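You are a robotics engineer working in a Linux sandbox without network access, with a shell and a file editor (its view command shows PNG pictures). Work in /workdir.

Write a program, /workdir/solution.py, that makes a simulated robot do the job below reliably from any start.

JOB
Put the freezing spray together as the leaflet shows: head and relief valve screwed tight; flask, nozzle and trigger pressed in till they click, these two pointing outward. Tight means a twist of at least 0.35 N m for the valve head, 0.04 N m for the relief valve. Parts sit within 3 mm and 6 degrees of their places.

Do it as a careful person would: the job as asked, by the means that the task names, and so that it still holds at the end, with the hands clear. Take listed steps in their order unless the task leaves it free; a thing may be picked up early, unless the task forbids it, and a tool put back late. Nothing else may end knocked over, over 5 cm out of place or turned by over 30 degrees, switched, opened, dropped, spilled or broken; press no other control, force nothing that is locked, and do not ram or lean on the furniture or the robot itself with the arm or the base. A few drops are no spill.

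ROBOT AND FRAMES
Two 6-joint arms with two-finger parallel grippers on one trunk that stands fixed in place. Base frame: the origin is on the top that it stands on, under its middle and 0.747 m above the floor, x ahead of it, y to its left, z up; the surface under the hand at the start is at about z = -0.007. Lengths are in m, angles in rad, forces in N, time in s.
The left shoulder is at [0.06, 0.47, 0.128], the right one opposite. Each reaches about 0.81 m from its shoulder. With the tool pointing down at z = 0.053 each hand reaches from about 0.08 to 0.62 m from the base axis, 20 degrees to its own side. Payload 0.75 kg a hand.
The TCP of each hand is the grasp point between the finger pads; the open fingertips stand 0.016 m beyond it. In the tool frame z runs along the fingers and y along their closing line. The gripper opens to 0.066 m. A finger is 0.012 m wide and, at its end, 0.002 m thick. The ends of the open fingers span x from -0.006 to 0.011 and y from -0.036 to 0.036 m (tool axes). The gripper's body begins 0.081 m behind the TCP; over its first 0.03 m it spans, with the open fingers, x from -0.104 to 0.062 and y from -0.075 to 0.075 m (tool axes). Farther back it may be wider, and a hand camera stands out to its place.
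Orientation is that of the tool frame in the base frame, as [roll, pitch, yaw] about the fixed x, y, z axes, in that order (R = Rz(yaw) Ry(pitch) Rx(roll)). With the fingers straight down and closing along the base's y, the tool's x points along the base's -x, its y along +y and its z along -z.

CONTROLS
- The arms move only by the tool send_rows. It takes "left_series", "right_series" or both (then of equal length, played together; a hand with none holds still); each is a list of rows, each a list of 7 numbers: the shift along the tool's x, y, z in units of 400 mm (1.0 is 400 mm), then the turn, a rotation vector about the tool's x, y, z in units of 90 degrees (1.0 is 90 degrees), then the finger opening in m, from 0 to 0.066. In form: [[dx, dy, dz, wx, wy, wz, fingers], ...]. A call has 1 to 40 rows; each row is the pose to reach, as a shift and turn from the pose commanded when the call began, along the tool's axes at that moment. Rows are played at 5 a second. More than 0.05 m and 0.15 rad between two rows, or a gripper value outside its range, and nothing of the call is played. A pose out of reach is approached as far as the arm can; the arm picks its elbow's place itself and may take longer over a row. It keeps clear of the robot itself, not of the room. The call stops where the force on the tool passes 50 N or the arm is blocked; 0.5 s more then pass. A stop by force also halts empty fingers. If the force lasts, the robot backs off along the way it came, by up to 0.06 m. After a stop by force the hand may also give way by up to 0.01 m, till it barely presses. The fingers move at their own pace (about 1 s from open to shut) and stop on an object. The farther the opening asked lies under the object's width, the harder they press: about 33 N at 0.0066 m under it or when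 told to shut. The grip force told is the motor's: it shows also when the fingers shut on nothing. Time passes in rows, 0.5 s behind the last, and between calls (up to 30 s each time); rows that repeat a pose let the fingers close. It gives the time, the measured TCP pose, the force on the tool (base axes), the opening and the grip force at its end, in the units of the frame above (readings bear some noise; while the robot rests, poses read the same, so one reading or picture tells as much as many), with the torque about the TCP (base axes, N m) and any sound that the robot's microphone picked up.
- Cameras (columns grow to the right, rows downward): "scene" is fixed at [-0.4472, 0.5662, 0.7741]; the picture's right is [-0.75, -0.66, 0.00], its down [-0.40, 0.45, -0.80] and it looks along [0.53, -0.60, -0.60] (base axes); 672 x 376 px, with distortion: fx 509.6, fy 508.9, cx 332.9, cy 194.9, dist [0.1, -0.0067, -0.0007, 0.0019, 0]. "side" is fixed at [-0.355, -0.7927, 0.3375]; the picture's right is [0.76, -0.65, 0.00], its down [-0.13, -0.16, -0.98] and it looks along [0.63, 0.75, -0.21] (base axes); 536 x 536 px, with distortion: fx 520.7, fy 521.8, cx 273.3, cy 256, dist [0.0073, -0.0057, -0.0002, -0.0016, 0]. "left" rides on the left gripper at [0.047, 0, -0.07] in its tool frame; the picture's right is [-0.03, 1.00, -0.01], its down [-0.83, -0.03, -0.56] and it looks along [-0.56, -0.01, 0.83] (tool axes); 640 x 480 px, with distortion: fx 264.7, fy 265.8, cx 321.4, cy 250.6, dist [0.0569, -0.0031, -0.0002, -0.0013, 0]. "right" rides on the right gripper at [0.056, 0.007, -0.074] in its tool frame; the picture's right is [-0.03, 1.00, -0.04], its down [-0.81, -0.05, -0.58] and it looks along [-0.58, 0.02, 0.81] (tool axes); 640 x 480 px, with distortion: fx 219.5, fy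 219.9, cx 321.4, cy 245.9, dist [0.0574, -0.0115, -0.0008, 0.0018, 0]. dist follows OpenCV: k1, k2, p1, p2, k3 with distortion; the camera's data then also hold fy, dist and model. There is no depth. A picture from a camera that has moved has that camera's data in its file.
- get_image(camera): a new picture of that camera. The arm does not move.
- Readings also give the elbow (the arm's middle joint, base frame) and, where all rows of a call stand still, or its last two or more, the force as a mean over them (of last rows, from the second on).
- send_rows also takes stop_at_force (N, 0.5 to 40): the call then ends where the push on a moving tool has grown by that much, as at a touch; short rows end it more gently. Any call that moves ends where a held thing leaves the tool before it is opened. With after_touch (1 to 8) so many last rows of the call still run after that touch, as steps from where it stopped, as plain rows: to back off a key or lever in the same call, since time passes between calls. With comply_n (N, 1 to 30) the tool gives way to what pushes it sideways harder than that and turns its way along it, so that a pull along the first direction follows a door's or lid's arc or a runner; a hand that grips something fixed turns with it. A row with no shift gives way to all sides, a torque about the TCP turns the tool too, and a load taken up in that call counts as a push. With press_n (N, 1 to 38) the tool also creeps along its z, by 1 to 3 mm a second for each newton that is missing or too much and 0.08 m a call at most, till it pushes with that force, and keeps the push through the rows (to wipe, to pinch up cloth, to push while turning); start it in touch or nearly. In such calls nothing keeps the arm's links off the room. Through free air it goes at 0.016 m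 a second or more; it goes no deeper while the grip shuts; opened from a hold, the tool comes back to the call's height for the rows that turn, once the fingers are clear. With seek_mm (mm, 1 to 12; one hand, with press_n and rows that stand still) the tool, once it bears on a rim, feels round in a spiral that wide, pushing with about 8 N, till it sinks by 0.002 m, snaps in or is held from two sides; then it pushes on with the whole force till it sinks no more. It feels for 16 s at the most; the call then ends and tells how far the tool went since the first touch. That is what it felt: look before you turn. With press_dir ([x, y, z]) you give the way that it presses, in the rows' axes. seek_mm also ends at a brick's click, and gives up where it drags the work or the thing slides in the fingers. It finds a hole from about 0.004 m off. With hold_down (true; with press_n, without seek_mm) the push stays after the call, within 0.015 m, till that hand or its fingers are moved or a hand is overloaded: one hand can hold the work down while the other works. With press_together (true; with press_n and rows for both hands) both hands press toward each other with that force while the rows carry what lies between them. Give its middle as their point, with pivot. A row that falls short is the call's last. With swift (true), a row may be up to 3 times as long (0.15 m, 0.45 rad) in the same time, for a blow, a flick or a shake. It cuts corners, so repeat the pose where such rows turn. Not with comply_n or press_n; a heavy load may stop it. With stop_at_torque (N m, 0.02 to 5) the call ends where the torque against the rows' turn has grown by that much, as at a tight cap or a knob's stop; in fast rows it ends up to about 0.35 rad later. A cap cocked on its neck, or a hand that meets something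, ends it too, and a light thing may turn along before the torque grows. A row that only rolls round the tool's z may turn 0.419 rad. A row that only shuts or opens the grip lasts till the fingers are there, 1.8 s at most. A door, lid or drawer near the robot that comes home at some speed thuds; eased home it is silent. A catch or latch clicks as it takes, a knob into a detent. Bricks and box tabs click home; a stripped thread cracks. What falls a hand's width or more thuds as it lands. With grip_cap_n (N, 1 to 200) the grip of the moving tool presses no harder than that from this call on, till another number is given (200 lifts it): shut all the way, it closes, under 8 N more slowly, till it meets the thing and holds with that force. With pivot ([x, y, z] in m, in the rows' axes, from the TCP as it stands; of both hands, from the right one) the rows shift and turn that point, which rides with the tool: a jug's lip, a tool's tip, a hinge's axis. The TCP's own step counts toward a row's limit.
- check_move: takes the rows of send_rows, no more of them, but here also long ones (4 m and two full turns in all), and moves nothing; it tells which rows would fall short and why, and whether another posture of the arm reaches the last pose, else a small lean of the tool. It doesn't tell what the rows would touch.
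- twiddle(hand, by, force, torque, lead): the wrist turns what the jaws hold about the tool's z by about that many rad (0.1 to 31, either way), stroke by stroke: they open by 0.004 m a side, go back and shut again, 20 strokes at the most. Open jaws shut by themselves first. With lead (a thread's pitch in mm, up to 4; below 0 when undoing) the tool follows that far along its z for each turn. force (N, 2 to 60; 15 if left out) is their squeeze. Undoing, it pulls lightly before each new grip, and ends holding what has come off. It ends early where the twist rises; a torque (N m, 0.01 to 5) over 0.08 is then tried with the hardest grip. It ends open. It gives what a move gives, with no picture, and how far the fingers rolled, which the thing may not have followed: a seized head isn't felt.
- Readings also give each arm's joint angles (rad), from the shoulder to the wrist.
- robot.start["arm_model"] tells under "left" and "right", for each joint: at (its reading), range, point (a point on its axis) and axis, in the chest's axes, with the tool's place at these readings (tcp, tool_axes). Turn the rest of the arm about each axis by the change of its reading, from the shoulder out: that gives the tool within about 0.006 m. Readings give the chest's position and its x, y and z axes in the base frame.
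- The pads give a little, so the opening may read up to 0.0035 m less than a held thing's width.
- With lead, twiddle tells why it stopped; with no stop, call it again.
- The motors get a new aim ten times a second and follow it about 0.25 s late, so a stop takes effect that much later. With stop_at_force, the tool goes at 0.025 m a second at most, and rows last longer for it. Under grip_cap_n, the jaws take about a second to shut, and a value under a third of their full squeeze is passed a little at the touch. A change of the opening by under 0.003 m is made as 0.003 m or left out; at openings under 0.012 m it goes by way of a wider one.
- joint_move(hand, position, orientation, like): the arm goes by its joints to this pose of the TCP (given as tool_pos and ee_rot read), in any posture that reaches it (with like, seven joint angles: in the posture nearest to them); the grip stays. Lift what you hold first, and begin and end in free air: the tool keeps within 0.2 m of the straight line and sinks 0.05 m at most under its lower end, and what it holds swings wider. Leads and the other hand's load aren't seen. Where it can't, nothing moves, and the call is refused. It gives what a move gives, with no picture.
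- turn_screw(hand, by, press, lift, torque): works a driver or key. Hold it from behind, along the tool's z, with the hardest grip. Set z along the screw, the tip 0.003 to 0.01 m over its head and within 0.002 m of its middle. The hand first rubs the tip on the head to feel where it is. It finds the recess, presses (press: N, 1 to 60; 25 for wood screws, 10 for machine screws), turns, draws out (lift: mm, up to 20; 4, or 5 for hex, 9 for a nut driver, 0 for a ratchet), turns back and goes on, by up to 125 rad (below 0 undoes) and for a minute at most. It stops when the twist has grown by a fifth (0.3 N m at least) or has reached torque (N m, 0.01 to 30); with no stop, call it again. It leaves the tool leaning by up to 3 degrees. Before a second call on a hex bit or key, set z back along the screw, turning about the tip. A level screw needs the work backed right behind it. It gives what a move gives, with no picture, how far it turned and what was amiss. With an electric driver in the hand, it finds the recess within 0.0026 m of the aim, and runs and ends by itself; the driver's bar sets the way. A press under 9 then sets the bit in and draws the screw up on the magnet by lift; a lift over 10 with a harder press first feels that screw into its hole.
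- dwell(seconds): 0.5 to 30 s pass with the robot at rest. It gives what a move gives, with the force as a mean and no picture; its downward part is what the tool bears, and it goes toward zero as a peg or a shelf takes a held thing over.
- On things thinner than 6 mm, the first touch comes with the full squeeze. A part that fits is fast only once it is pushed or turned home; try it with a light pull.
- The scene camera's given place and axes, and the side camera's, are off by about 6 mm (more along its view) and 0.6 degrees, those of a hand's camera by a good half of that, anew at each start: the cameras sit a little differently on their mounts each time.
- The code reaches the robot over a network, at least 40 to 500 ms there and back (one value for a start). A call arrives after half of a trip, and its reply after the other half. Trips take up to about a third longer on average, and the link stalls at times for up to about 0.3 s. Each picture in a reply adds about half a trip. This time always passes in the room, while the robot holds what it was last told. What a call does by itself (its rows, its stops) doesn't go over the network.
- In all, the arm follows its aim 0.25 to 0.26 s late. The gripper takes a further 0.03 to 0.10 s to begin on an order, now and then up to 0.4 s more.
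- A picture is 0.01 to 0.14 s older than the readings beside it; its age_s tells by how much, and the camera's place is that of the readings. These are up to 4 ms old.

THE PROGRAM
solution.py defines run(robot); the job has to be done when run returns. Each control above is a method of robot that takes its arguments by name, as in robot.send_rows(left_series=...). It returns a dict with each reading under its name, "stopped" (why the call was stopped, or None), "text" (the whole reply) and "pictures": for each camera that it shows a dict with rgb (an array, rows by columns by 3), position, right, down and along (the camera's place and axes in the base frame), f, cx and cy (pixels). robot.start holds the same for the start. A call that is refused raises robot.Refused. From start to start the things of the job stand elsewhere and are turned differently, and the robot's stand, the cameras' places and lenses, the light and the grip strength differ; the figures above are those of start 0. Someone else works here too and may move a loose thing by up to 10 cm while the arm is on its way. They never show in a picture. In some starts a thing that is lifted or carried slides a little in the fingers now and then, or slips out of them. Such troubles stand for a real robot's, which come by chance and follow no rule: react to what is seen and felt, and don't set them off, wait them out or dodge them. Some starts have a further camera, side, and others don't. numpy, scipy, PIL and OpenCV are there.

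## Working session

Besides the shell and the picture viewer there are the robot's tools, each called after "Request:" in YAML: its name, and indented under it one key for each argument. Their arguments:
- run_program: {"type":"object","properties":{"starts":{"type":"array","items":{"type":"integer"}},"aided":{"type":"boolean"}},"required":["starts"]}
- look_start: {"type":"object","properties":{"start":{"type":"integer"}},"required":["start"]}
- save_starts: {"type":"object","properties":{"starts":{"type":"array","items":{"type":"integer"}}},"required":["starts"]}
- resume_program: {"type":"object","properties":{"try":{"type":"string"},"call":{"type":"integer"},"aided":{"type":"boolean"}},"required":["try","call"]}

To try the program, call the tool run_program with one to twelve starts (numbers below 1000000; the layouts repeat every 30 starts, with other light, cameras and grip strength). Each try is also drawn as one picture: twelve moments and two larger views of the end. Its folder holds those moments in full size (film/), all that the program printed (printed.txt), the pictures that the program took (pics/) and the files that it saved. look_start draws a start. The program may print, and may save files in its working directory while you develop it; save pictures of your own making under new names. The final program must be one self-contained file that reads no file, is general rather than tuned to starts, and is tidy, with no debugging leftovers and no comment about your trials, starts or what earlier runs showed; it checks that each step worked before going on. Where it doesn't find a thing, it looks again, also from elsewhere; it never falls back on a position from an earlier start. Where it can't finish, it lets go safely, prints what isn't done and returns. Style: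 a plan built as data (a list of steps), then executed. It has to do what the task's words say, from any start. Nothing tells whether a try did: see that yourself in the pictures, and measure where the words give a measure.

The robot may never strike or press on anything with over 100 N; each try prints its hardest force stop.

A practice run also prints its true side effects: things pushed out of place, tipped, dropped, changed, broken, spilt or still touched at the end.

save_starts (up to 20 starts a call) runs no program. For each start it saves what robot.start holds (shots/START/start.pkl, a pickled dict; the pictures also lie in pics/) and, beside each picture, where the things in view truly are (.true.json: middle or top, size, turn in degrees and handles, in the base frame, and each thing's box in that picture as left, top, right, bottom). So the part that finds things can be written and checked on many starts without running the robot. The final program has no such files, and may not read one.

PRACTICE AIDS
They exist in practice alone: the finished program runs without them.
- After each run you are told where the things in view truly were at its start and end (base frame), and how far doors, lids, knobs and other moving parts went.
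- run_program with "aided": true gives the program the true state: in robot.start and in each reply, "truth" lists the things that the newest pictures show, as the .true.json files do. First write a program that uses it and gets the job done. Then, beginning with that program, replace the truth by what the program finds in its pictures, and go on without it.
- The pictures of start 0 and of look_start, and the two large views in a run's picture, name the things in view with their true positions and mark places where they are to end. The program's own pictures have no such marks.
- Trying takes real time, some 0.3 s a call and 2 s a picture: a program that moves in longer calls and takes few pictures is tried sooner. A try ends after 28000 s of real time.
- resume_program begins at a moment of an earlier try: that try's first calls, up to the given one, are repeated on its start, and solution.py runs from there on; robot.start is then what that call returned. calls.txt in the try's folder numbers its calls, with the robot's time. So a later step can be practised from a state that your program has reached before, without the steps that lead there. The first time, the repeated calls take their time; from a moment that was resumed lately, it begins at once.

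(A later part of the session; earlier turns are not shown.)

Request:
run_program:
  starts: [157,166,171,173,176,161,164,160]
  aided: true

```text
start 157: the program ran to its end; ended at 413 s after 233 calls; force stops 0; side effects: none; picture: runs/081_start157/film.png
truly, at the start (base frame, m): spray foot middle [0.154, -0.103, 0.009], turned 90.0 degrees; insulating sleeve middle [0.202, -0.357, 0.032], turned 133.0 degrees; seal ring middle [0.165, 0.04, 0.013]; dip tube middle [0.094, 0.063, 0.057], turned 171.0 degrees; spray flask middle [0.108, -0.245, 0.056], turned 113.0 degrees; valve head middle [0.216, -0.256, 0.019], turned 126.0 degrees; relief valve middle [0.146, 0.087, 0.019], turned -108.0 degrees; spray nozzle middle [0.159, 0.19, 0.042], turned 92.0 degrees; spray trigger middle [0.091, 0.188, 0.036], turned -86.0 degrees; spray parts stand middle [0.13, 0.111, 0.045], turned 92.0 degrees
truly, at the end (base frame, m): spray foot middle [0.107, -0.068, 0.009], turned 110.0 degrees; insulating sleeve middle [0.107, -0.069, 0.056], turned 149.0 degrees; seal ring middle [0.07, -0.134, -0.002]; dip tube middle [0.094, 0.063, 0.057], turned 171.0 degrees; spray flask middle [0.107, -0.068, 0.064], turned 113.0 degrees; valve head middle [0.216, -0.256, 0.019], turned 126.0 degrees; relief valve middle [0.146, 0.087, 0.019], turned -108.0 degrees; spray nozzle middle [0.159, 0.191, 0.042], turned 92.0 degrees; spray trigger middle [0.091, 0.189, 0.036], turned -86.0 degrees; spray parts stand middle [0.13, 0.111, 0.045], turned 92.0 degrees
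Setback (lay the seal ring round the neck): the ring is not where it was
Setback (lay the seal ring round the neck): the fingers missed the ring
Setback (lay the seal ring round the neck): the fingers missed the ring
Setback (lay the seal ring round the neck): the fingers missed the ring
Not done: lay the seal ring round the neck; hang the dip tube into the flask; set the valve head on the neck; hold the spray steady; screw the valve head tight; see that the head has not squeezed the seal ring out; drop; screw the relief valve on tight; turn the pegs clear of the holding hand; press the trigger on, pointing outward; drop; press the nozzle on, pointing outward; check that the valve head is still tight; clear the hands and check the spray
234 calls, 612 s, cpu 73 s

start 166: the program ran to its end; ended at 1062 s after 744 calls; force stops 4, the hardest at 69 N; side effects: none; picture: runs/081_start166/film.png
truly, at the start (base frame, m): spray foot middle [0.129, 0.107, 0.012], turned -91.0 degrees; insulating sleeve middle [0.2, 0.383, 0.036], turned -99.0 degrees; seal ring middle [0.202, -0.045, 0.017]; dip tube middle [0.261, -0.09, 0.061], turned 94.0 degrees; spray flask middle [0.142, 0.234, 0.06], turned -97.0 degrees; valve head middle [0.036, 0.316, 0.023], turned -33.0 degrees; relief valve middle [0.199, -0.095, 0.022], turned -95.0 degrees; spray nozzle middle [0.16, -0.194, 0.046], turned -105.0 degrees; spray trigger middle [0.243, -0.187, 0.042], turned 90.0 degrees; leaflet middle [0.477, 0.17, 0.14], turned -90.0 degrees; spray parts stand middle [0.212, -0.126, 0.049], turned -105.0 degrees
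truly, at the end (base frame, m): spray foot middle [0.106, -0.006, 0.012], turned -113.0 degrees; insulating sleeve middle [0.106, -0.005, 0.06], turned -101.0 degrees; seal ring middle [0.106, -0.005, 0.109]; dip tube middle [0.106, -0.006, 0.091], turned 17.0 degrees; spray flask middle [0.107, -0.006, 0.068], turned -168.0 degrees; valve head middle [0.107, -0.006, 0.134], turned -3.0 degrees; relief valve middle [0.107, -0.006, 0.161], turned 153.0 degrees; spray nozzle middle [0.05, -0.214, 0.006], turned -42.0 degrees; spray trigger middle [0.076, -0.003, 0.134], turned -5.0 degrees; spray parts stand middle [0.211, -0.128, 0.049], turned -104.0 degrees; leaflet middle [0.477, 0.17, 0.14], turned -90.0 degrees; drying beads tub middle [0.519, -0.51, 0.036], turned -130.0 degrees
dropped nozzle 90
Setback (press the nozzle on, pointing outward): stopped in row 2 (right hand): the force on the tool passed its limit at 69 N (the readings are from after the stop); the commanded pose is now the measured one
Setback (press the nozzle on, pointing outward): stopped in row 2 (right hand): the force on the tool passed its limit at 54 N (the readings are from after the stop); the commanded pose is now the measured one
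Setback (press the nozzle on, pointing outward): stopped in row 2 (right hand): the force on the tool passed its limit at 52 N (the readings are from after the stop); the commanded pose is now the measured one
Setback (press the nozzle on, pointing outward): stopped in row 2 (right hand): the force on the tool passed its limit at 65 N (the readings are from after the stop); the commanded pose is now the measured one
Not done: press the nozzle on, pointing outward; check that the valve head is still tight; clear the hands and check the spray
745 calls, 3631 s, cpu 167 s

start 171: the program ran to its end; ended at 474 s after 289 calls; force stops 0; side effects: none; picture: runs/081_start171/film.png
truly, at the start (base frame, m): spray foot middle [0.172, 0.113, 0.009], turned -103.0 degrees; insulating sleeve middle [0.326, 0.361, 0.032], turned -96.0 degrees; seal ring middle [0.14, -0.077, 0.014]; dip tube middle [0.212, -0.038, 0.056], turned 22.0 degrees; spray flask middle [0.282, 0.213, 0.056], turned -60.0 degrees; valve head middle [0.083, 0.27, 0.02], turned -93.0 degrees; relief valve middle [0.19, -0.119, 0.019], turned -111.0 degrees; spray nozzle middle [0.218, -0.203, 0.042], turned -58.0 degrees; spray trigger middle [0.27, -0.156, 0.038], turned 122.0 degrees; spray parts stand middle [0.204, -0.121, 0.045], turned -58.0 degrees; leaflet middle [0.462, 0.003, 0.132], turned -80.0 degrees
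truly, at the end (base frame, m): spray foot middle [0.114, 0.026, 0.009], turned -144.0 degrees; insulating sleeve middle [0.115, 0.026, 0.056], turned -155.0 degrees; seal ring middle [0.113, 0.025, 0.104]; dip tube middle [0.165, -0.078, 0.015], turned 6.0 degrees; spray flask middle [0.114, 0.026, 0.063], turned -61.0 degrees; valve head middle [0.083, 0.27, 0.02], turned -93.0 degrees; relief valve middle [0.19, -0.12, 0.019], turned -111.0 degrees; spray nozzle middle [0.218, -0.204, 0.042], turned -58.0 degrees; spray trigger middle [0.271, -0.157, 0.038], turned 122.0 degrees; spray parts stand middle [0.205, -0.122, 0.045], turned -58.0 degrees
Setback (hang the dip tube into the flask): the tube is not where it was
Setback (hang the dip tube into the flask): stopped in row 2 (right hand): the held thing left the tool; the commanded pose is now the measured one
Setback (hang the dip tube into the flask): the tube is not where it was
Setback (hang the dip tube into the flask): the tube is not where it was
Not done: hang the dip tube into the flask; set the valve head on the neck; hold the spray steady; screw the valve head tight; see that the head has not squeezed the seal ring out; drop; screw the relief valve on tight; turn the pegs clear of the holding hand; press the trigger on, pointing outward; drop; press the nozzle on, pointing outward; check that the valve head is still tight; clear the hands and check the spray
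290 calls, 743 s, cpu 170 s

start 173: the program ran to its end; ended at 1066 s after 670 calls; force stops 0; side effects: none; picture: runs/081_start173/film.png
truly, at the start (base frame, m): spray foot middle [0.189, 0.094, 0.005], turned -61.0 degrees; insulating sleeve middle [0.097, 0.328, 0.028], turned -98.0 degrees; seal ring middle [0.168, -0.066, 0.01]; dip tube middle [0.239, -0.072, 0.053], turned 100.0 degrees; spray flask middle [0.274, 0.212, 0.052], turned -108.0 degrees; valve head middle [0.003, 0.257, 0.016], turned -120.0 degrees; relief valve middle [0.142, -0.144, 0.015], turned 169.0 degrees; spray nozzle middle [0.153, -0.228, 0.038], turned 170.0 degrees; spray trigger middle [0.23, -0.206, 0.034], turned 89.0 degrees; leaflet middle [0.405, 0.213, 0.116], turned -87.0 degrees; spray parts stand middle [0.194, -0.14, 0.042], turned -91.0 degrees
truly, at the end (base frame, m): spray foot middle [0.123, 0.029, 0.005], turned -35.0 degrees; insulating sleeve middle [0.122, 0.029, 0.052], turned -16.0 degrees; seal ring middle [0.123, 0.03, 0.1]; dip tube middle [0.123, 0.029, 0.082], turned 142.0 degrees; spray flask middle [0.123, 0.029, 0.06], turned -67.0 degrees; valve head middle [0.123, 0.029, 0.125], turned 7.0 degrees; relief valve middle [0.123, 0.029, 0.151], turned 33.0 degrees; spray nozzle middle [0.165, 0.033, 0.155], turned 6.0 degrees; spray trigger middle [0.093, 0.025, 0.125], turned 7.0 degrees; leaflet middle [0.405, 0.213, 0.116], turned -87.0 degrees; spray parts stand middle [0.193, -0.143, 0.042], turned -92.0 degrees; drying beads tub middle [0.573, -0.443, 0.038], turned -150.0 degrees
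Setback (stand the foot where both hands reach it): the foot is not where it was
The spray is put together.
671 calls, 2940 s, cpu 133 s

start 176: the program ran to its end; ended at 959 s after 589 calls; force stops 0; side effects: none; picture: runs/081_start176/film.png
truly, at the start (base frame, m): spray foot middle [0.223, 0.113, 0.007], turned -77.0 degrees; insulating sleeve middle [0.193, 0.393, 0.03], turned -119.0 degrees; seal ring middle [0.269, -0.006, 0.011]; dip tube middle [0.322, -0.079, 0.055], turned -35.0 degrees; spray flask middle [0.257, 0.214, 0.055], turned -91.0 degrees; valve head middle [0.067, 0.284, 0.018], turned -30.0 degrees; relief valve middle [0.256, -0.061, 0.017], turned 7.0 degrees; spray nozzle middle [0.201, -0.148, 0.041], turned 84.0 degrees; spray trigger middle [0.279, -0.174, 0.036], turned 63.0 degrees; spray parts stand middle [0.267, -0.087, 0.044], turned -111.0 degrees; leaflet middle [0.477, 0.082, 0.12], turned -92.0 degrees
truly, at the end (base frame, m): spray foot middle [0.123, -0.018, 0.007], turned 113.0 degrees; insulating sleeve middle [0.124, -0.018, 0.055], turned -83.0 degrees; seal ring middle [0.125, -0.018, 0.104]; dip tube middle [0.122, -0.018, 0.086], turned 155.0 degrees; spray flask middle [0.123, -0.018, 0.063], turned 98.0 degrees; valve head middle [0.123, -0.018, 0.13], turned -166.0 degrees; relief valve middle [0.123, -0.018, 0.157], turned -66.0 degrees; spray nozzle middle [0.201, -0.148, 0.041], turned 84.0 degrees; spray trigger middle [0.279, -0.174, 0.036], turned 63.0 degrees; spray parts stand middle [0.267, -0.087, 0.044], turned -111.0 degrees; leaflet middle [0.477, 0.082, 0.12], turned -92.0 degrees
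Setback (stand the foot where both hands reach it): the fingers missed the foot
Setback (turn the pegs clear of the holding hand): the pegs do not show
Setback (turn the pegs clear of the holding hand): the pegs do not show
Setback (turn the pegs clear of the holding hand): the pegs do not show
Setback (turn the pegs clear of the holding hand): the pegs do not show
Not done: turn the pegs clear of the holding hand; press the trigger on, pointing outward; drop; press the nozzle on, pointing outward; check that the valve head is still tight; clear the hands and check the spray
590 calls, 2465 s, cpu 123 s

start 161: the program ran to its end; ended at 1175 s after 752 calls; force stops 0; side effects: none; picture: runs/081_start161/film.png
truly, at the start (base frame, m): spray foot middle [0.171, 0.113, 0.011], turned -119.0 degrees; insulating sleeve middle [0.156, 0.304, 0.034], turned -75.0 degrees; seal ring middle [0.033, -0.165, 0.016]; dip tube middle [0.106, -0.178, 0.06], turned 147.0 degrees; spray flask middle [0.227, 0.222, 0.059], turned -64.0 degrees; valve head middle [0.152, 0.211, 0.022], turned -60.0 degrees; relief valve middle [0.026, -0.231, 0.021], turned -139.0 degrees; spray nozzle middle [0.064, -0.321, 0.045], turned 55.0 degrees; spray trigger middle [0.126, -0.291, 0.041], turned 100.0 degrees; leaflet middle [0.403, 0.069, 0.13], turned -89.0 degrees; spray parts stand middle [0.077, -0.232, 0.048], turned -80.0 degrees; drying beads tub middle [0.429, -0.608, 0.042], turned -87.0 degrees
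truly, at the end (base frame, m): spray foot middle [0.125, -0.017, 0.011], turned -162.0 degrees; insulating sleeve middle [0.125, -0.017, 0.059], turned -80.0 degrees; seal ring middle [0.123, -0.018, 0.108]; dip tube middle [0.124, -0.017, 0.09], turned 68.0 degrees; spray flask middle [0.125, -0.017, 0.067], turned -148.0 degrees; valve head middle [0.125, -0.017, 0.134], turned -163.0 degrees; relief valve middle [0.125, -0.017, 0.16], turned -13.0 degrees; spray nozzle middle [0.063, -0.03, 0.004], turned -93.0 degrees; spray trigger middle [0.155, -0.009, 0.134], turned -166.0 degrees; spray parts stand middle [0.077, -0.233, 0.048], turned -80.0 degrees; drying beads tub middle [0.429, -0.608, 0.042], turned -87.0 degrees; leaflet middle [0.403, 0.069, 0.13], turned -89.0 degrees
Setback (press the nozzle on, pointing outward): the nozzle does not point outward
Setback (press the nozzle on, pointing outward): the nozzle is not where it was
Setback (press the nozzle on, pointing outward): not found: nozzle
Setback (press the nozzle on, pointing outward): the nozzle is not where it was
Not done: press the nozzle on, pointing outward; check that the valve head is still tight; clear the hands and check the spray
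753 calls, 3202 s, cpu 184 s

start 164: the program ran to its end; ended at 1027 s after 772 calls; force stops 0; side effects: w cryo grip is still touched; w cryo nozzle is still touched; picture: runs/081_start164/film.png
truly, at the start (base frame, m): spray foot middle [0.101, 0.153, 0.005], turned -109.0 degrees; insulating sleeve middle [0.288, 0.359, 0.029], turned -80.0 degrees; seal ring middle [0.234, -0.069, 0.009]; dip tube middle [0.286, -0.117, 0.055], turned 166.0 degrees; spray flask middle [0.296, 0.251, 0.054], turned -125.0 degrees; valve head middle [0.077, 0.33, 0.016], turned -84.0 degrees; relief valve middle [0.219, -0.115, 0.015], turned 151.0 degrees; spray nozzle middle [0.169, -0.21, 0.039], turned -112.0 degrees; spray trigger middle [0.242, -0.226, 0.035], turned 68.0 degrees; leaflet middle [0.481, 0.108, 0.135], turned -78.0 degrees; spray parts stand middle [0.231, -0.147, 0.043], turned -112.0 degrees
truly, at the end (base frame, m): spray foot middle [0.153, 0.017, 0.005], turned 168.0 degrees; insulating sleeve middle [0.152, 0.018, 0.054], turned -146.0 degrees; seal ring middle [0.154, 0.019, 0.104]; dip tube middle [0.152, 0.017, 0.085], turned 85.0 degrees; spray flask middle [0.153, 0.017, 0.062], turned 155.0 degrees; valve head middle [0.153, 0.017, 0.13], turned 171.0 degrees; relief valve middle [0.153, 0.017, 0.158], turned -147.0 degrees; spray nozzle middle [0.192, -0.37, 0.203], turned -90.0 degrees; spray trigger middle [0.184, 0.012, 0.13], turned 173.0 degrees; spray parts stand middle [0.23, -0.149, 0.043], turned -112.0 degrees; leaflet middle [0.481, 0.108, 0.135], turned -78.0 degrees; drying beads tub middle [0.56, -0.439, 0.04], turned -51.0 degrees
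Setback (stand the foot where both hands reach it): the foot is not where it was
dropped nozzle 90
Setback (press the nozzle on, pointing outward): a move was refused: it found no way there; nothing moved
Setback (press the nozzle on, pointing outward): a move was refused: row 1 steps farther than a row can; nothing moved
Setback (press the nozzle on, pointing outward): a move was refused: row 1 steps farther than a row can; nothing moved
Setback (press the nozzle on, pointing outward): a move was refused: row 1 steps farther than a row can; nothing moved
Not done: press the nozzle on, pointing outward; check that the valve head is still tight; clear the hands and check the spray
768 calls, 3205 s, cpu 146 s

start 160: the program ran to its end; ended at 978 s after 642 calls; force stops 0; side effects: none; picture: runs/081_start160/film.png
truly, at the start (base frame, m): spray foot middle [0.17, 0.026, 0.004], turned -89.0 degrees; insulating sleeve middle [0.305, 0.168, 0.027], turned -97.0 degrees; seal ring middle [0.101, -0.137, 0.008]; dip tube middle [0.11, -0.214, 0.054], turned 162.0 degrees; spray flask middle [0.235, 0.22, 0.053], turned -97.0 degrees; valve head middle [0.118, 0.214, 0.015], turned -84.0 degrees; relief valve middle [0.028, -0.165, 0.014], turned 66.0 degrees; spray nozzle middle [-0.038, -0.212, 0.038], turned -151.0 degrees; spray trigger middle [0.008, -0.27, 0.034], turned 29.0 degrees; leaflet middle [0.468, -0.021, 0.133], turned -109.0 degrees; spray parts stand middle [0.049, -0.203, 0.042], turned -151.0 degrees; drying beads tub middle [0.475, -0.551, 0.027], turned -94.0 degrees
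truly, at the end (base frame, m): spray foot middle [0.125, -0.013, 0.004], turned -113.0 degrees; insulating sleeve middle [0.126, -0.013, 0.053], turned -148.0 degrees; seal ring middle [0.124, -0.011, 0.103]; dip tube middle [0.124, -0.013, 0.084], turned 96.0 degrees; spray flask middle [0.125, -0.013, 0.061], turned -163.0 degrees; valve head middle [0.125, -0.013, 0.128], turned -169.0 degrees; relief valve middle [0.125, -0.013, 0.156], turned -136.0 degrees; spray nozzle middle [-0.038, -0.212, 0.038], turned -151.0 degrees; spray trigger middle [0.008, -0.27, 0.034], turned 29.0 degrees; spray parts stand middle [0.049, -0.203, 0.042], turned -151.0 degrees; drying beads tub middle [0.475, -0.551, 0.027], turned -94.0 degrees
Setback (turn the pegs clear of the holding hand): the pegs do not show
Setback (turn the pegs clear of the holding hand): the pegs do not show
Setback (turn the pegs clear of the holding hand): the pegs do not show
Setback (turn the pegs clear of the holding hand): the pegs do not show
Not done: turn the pegs clear of the holding hand; press the trigger on, pointing outward; drop; press the nozzle on, pointing outward; check that the valve head is still tight; clear the hands and check the spray
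643 calls, 2734 s, cpu 123 s
```

```bash
cd /workdir && mkdir -p old/v081 && cp lib/*.py old/v081/ && wc -l lib/*.py && ls && ls tries | tail -20
```

```text
  103 lib/a_geometry.py
  157 lib/b_solids.py
   82 lib/c_shapes.py
  142 lib/d_pictures.py
  178 lib/e_belief.py
  112 lib/f_fitting.py
  260 lib/g_world.py
  170 lib/h_arm.py
  553 lib/i_handling.py
  395 lib/j_job.py
 2152 total
__pycache__
lib
old
pics
runs
shots
solution.py
start0
w
```

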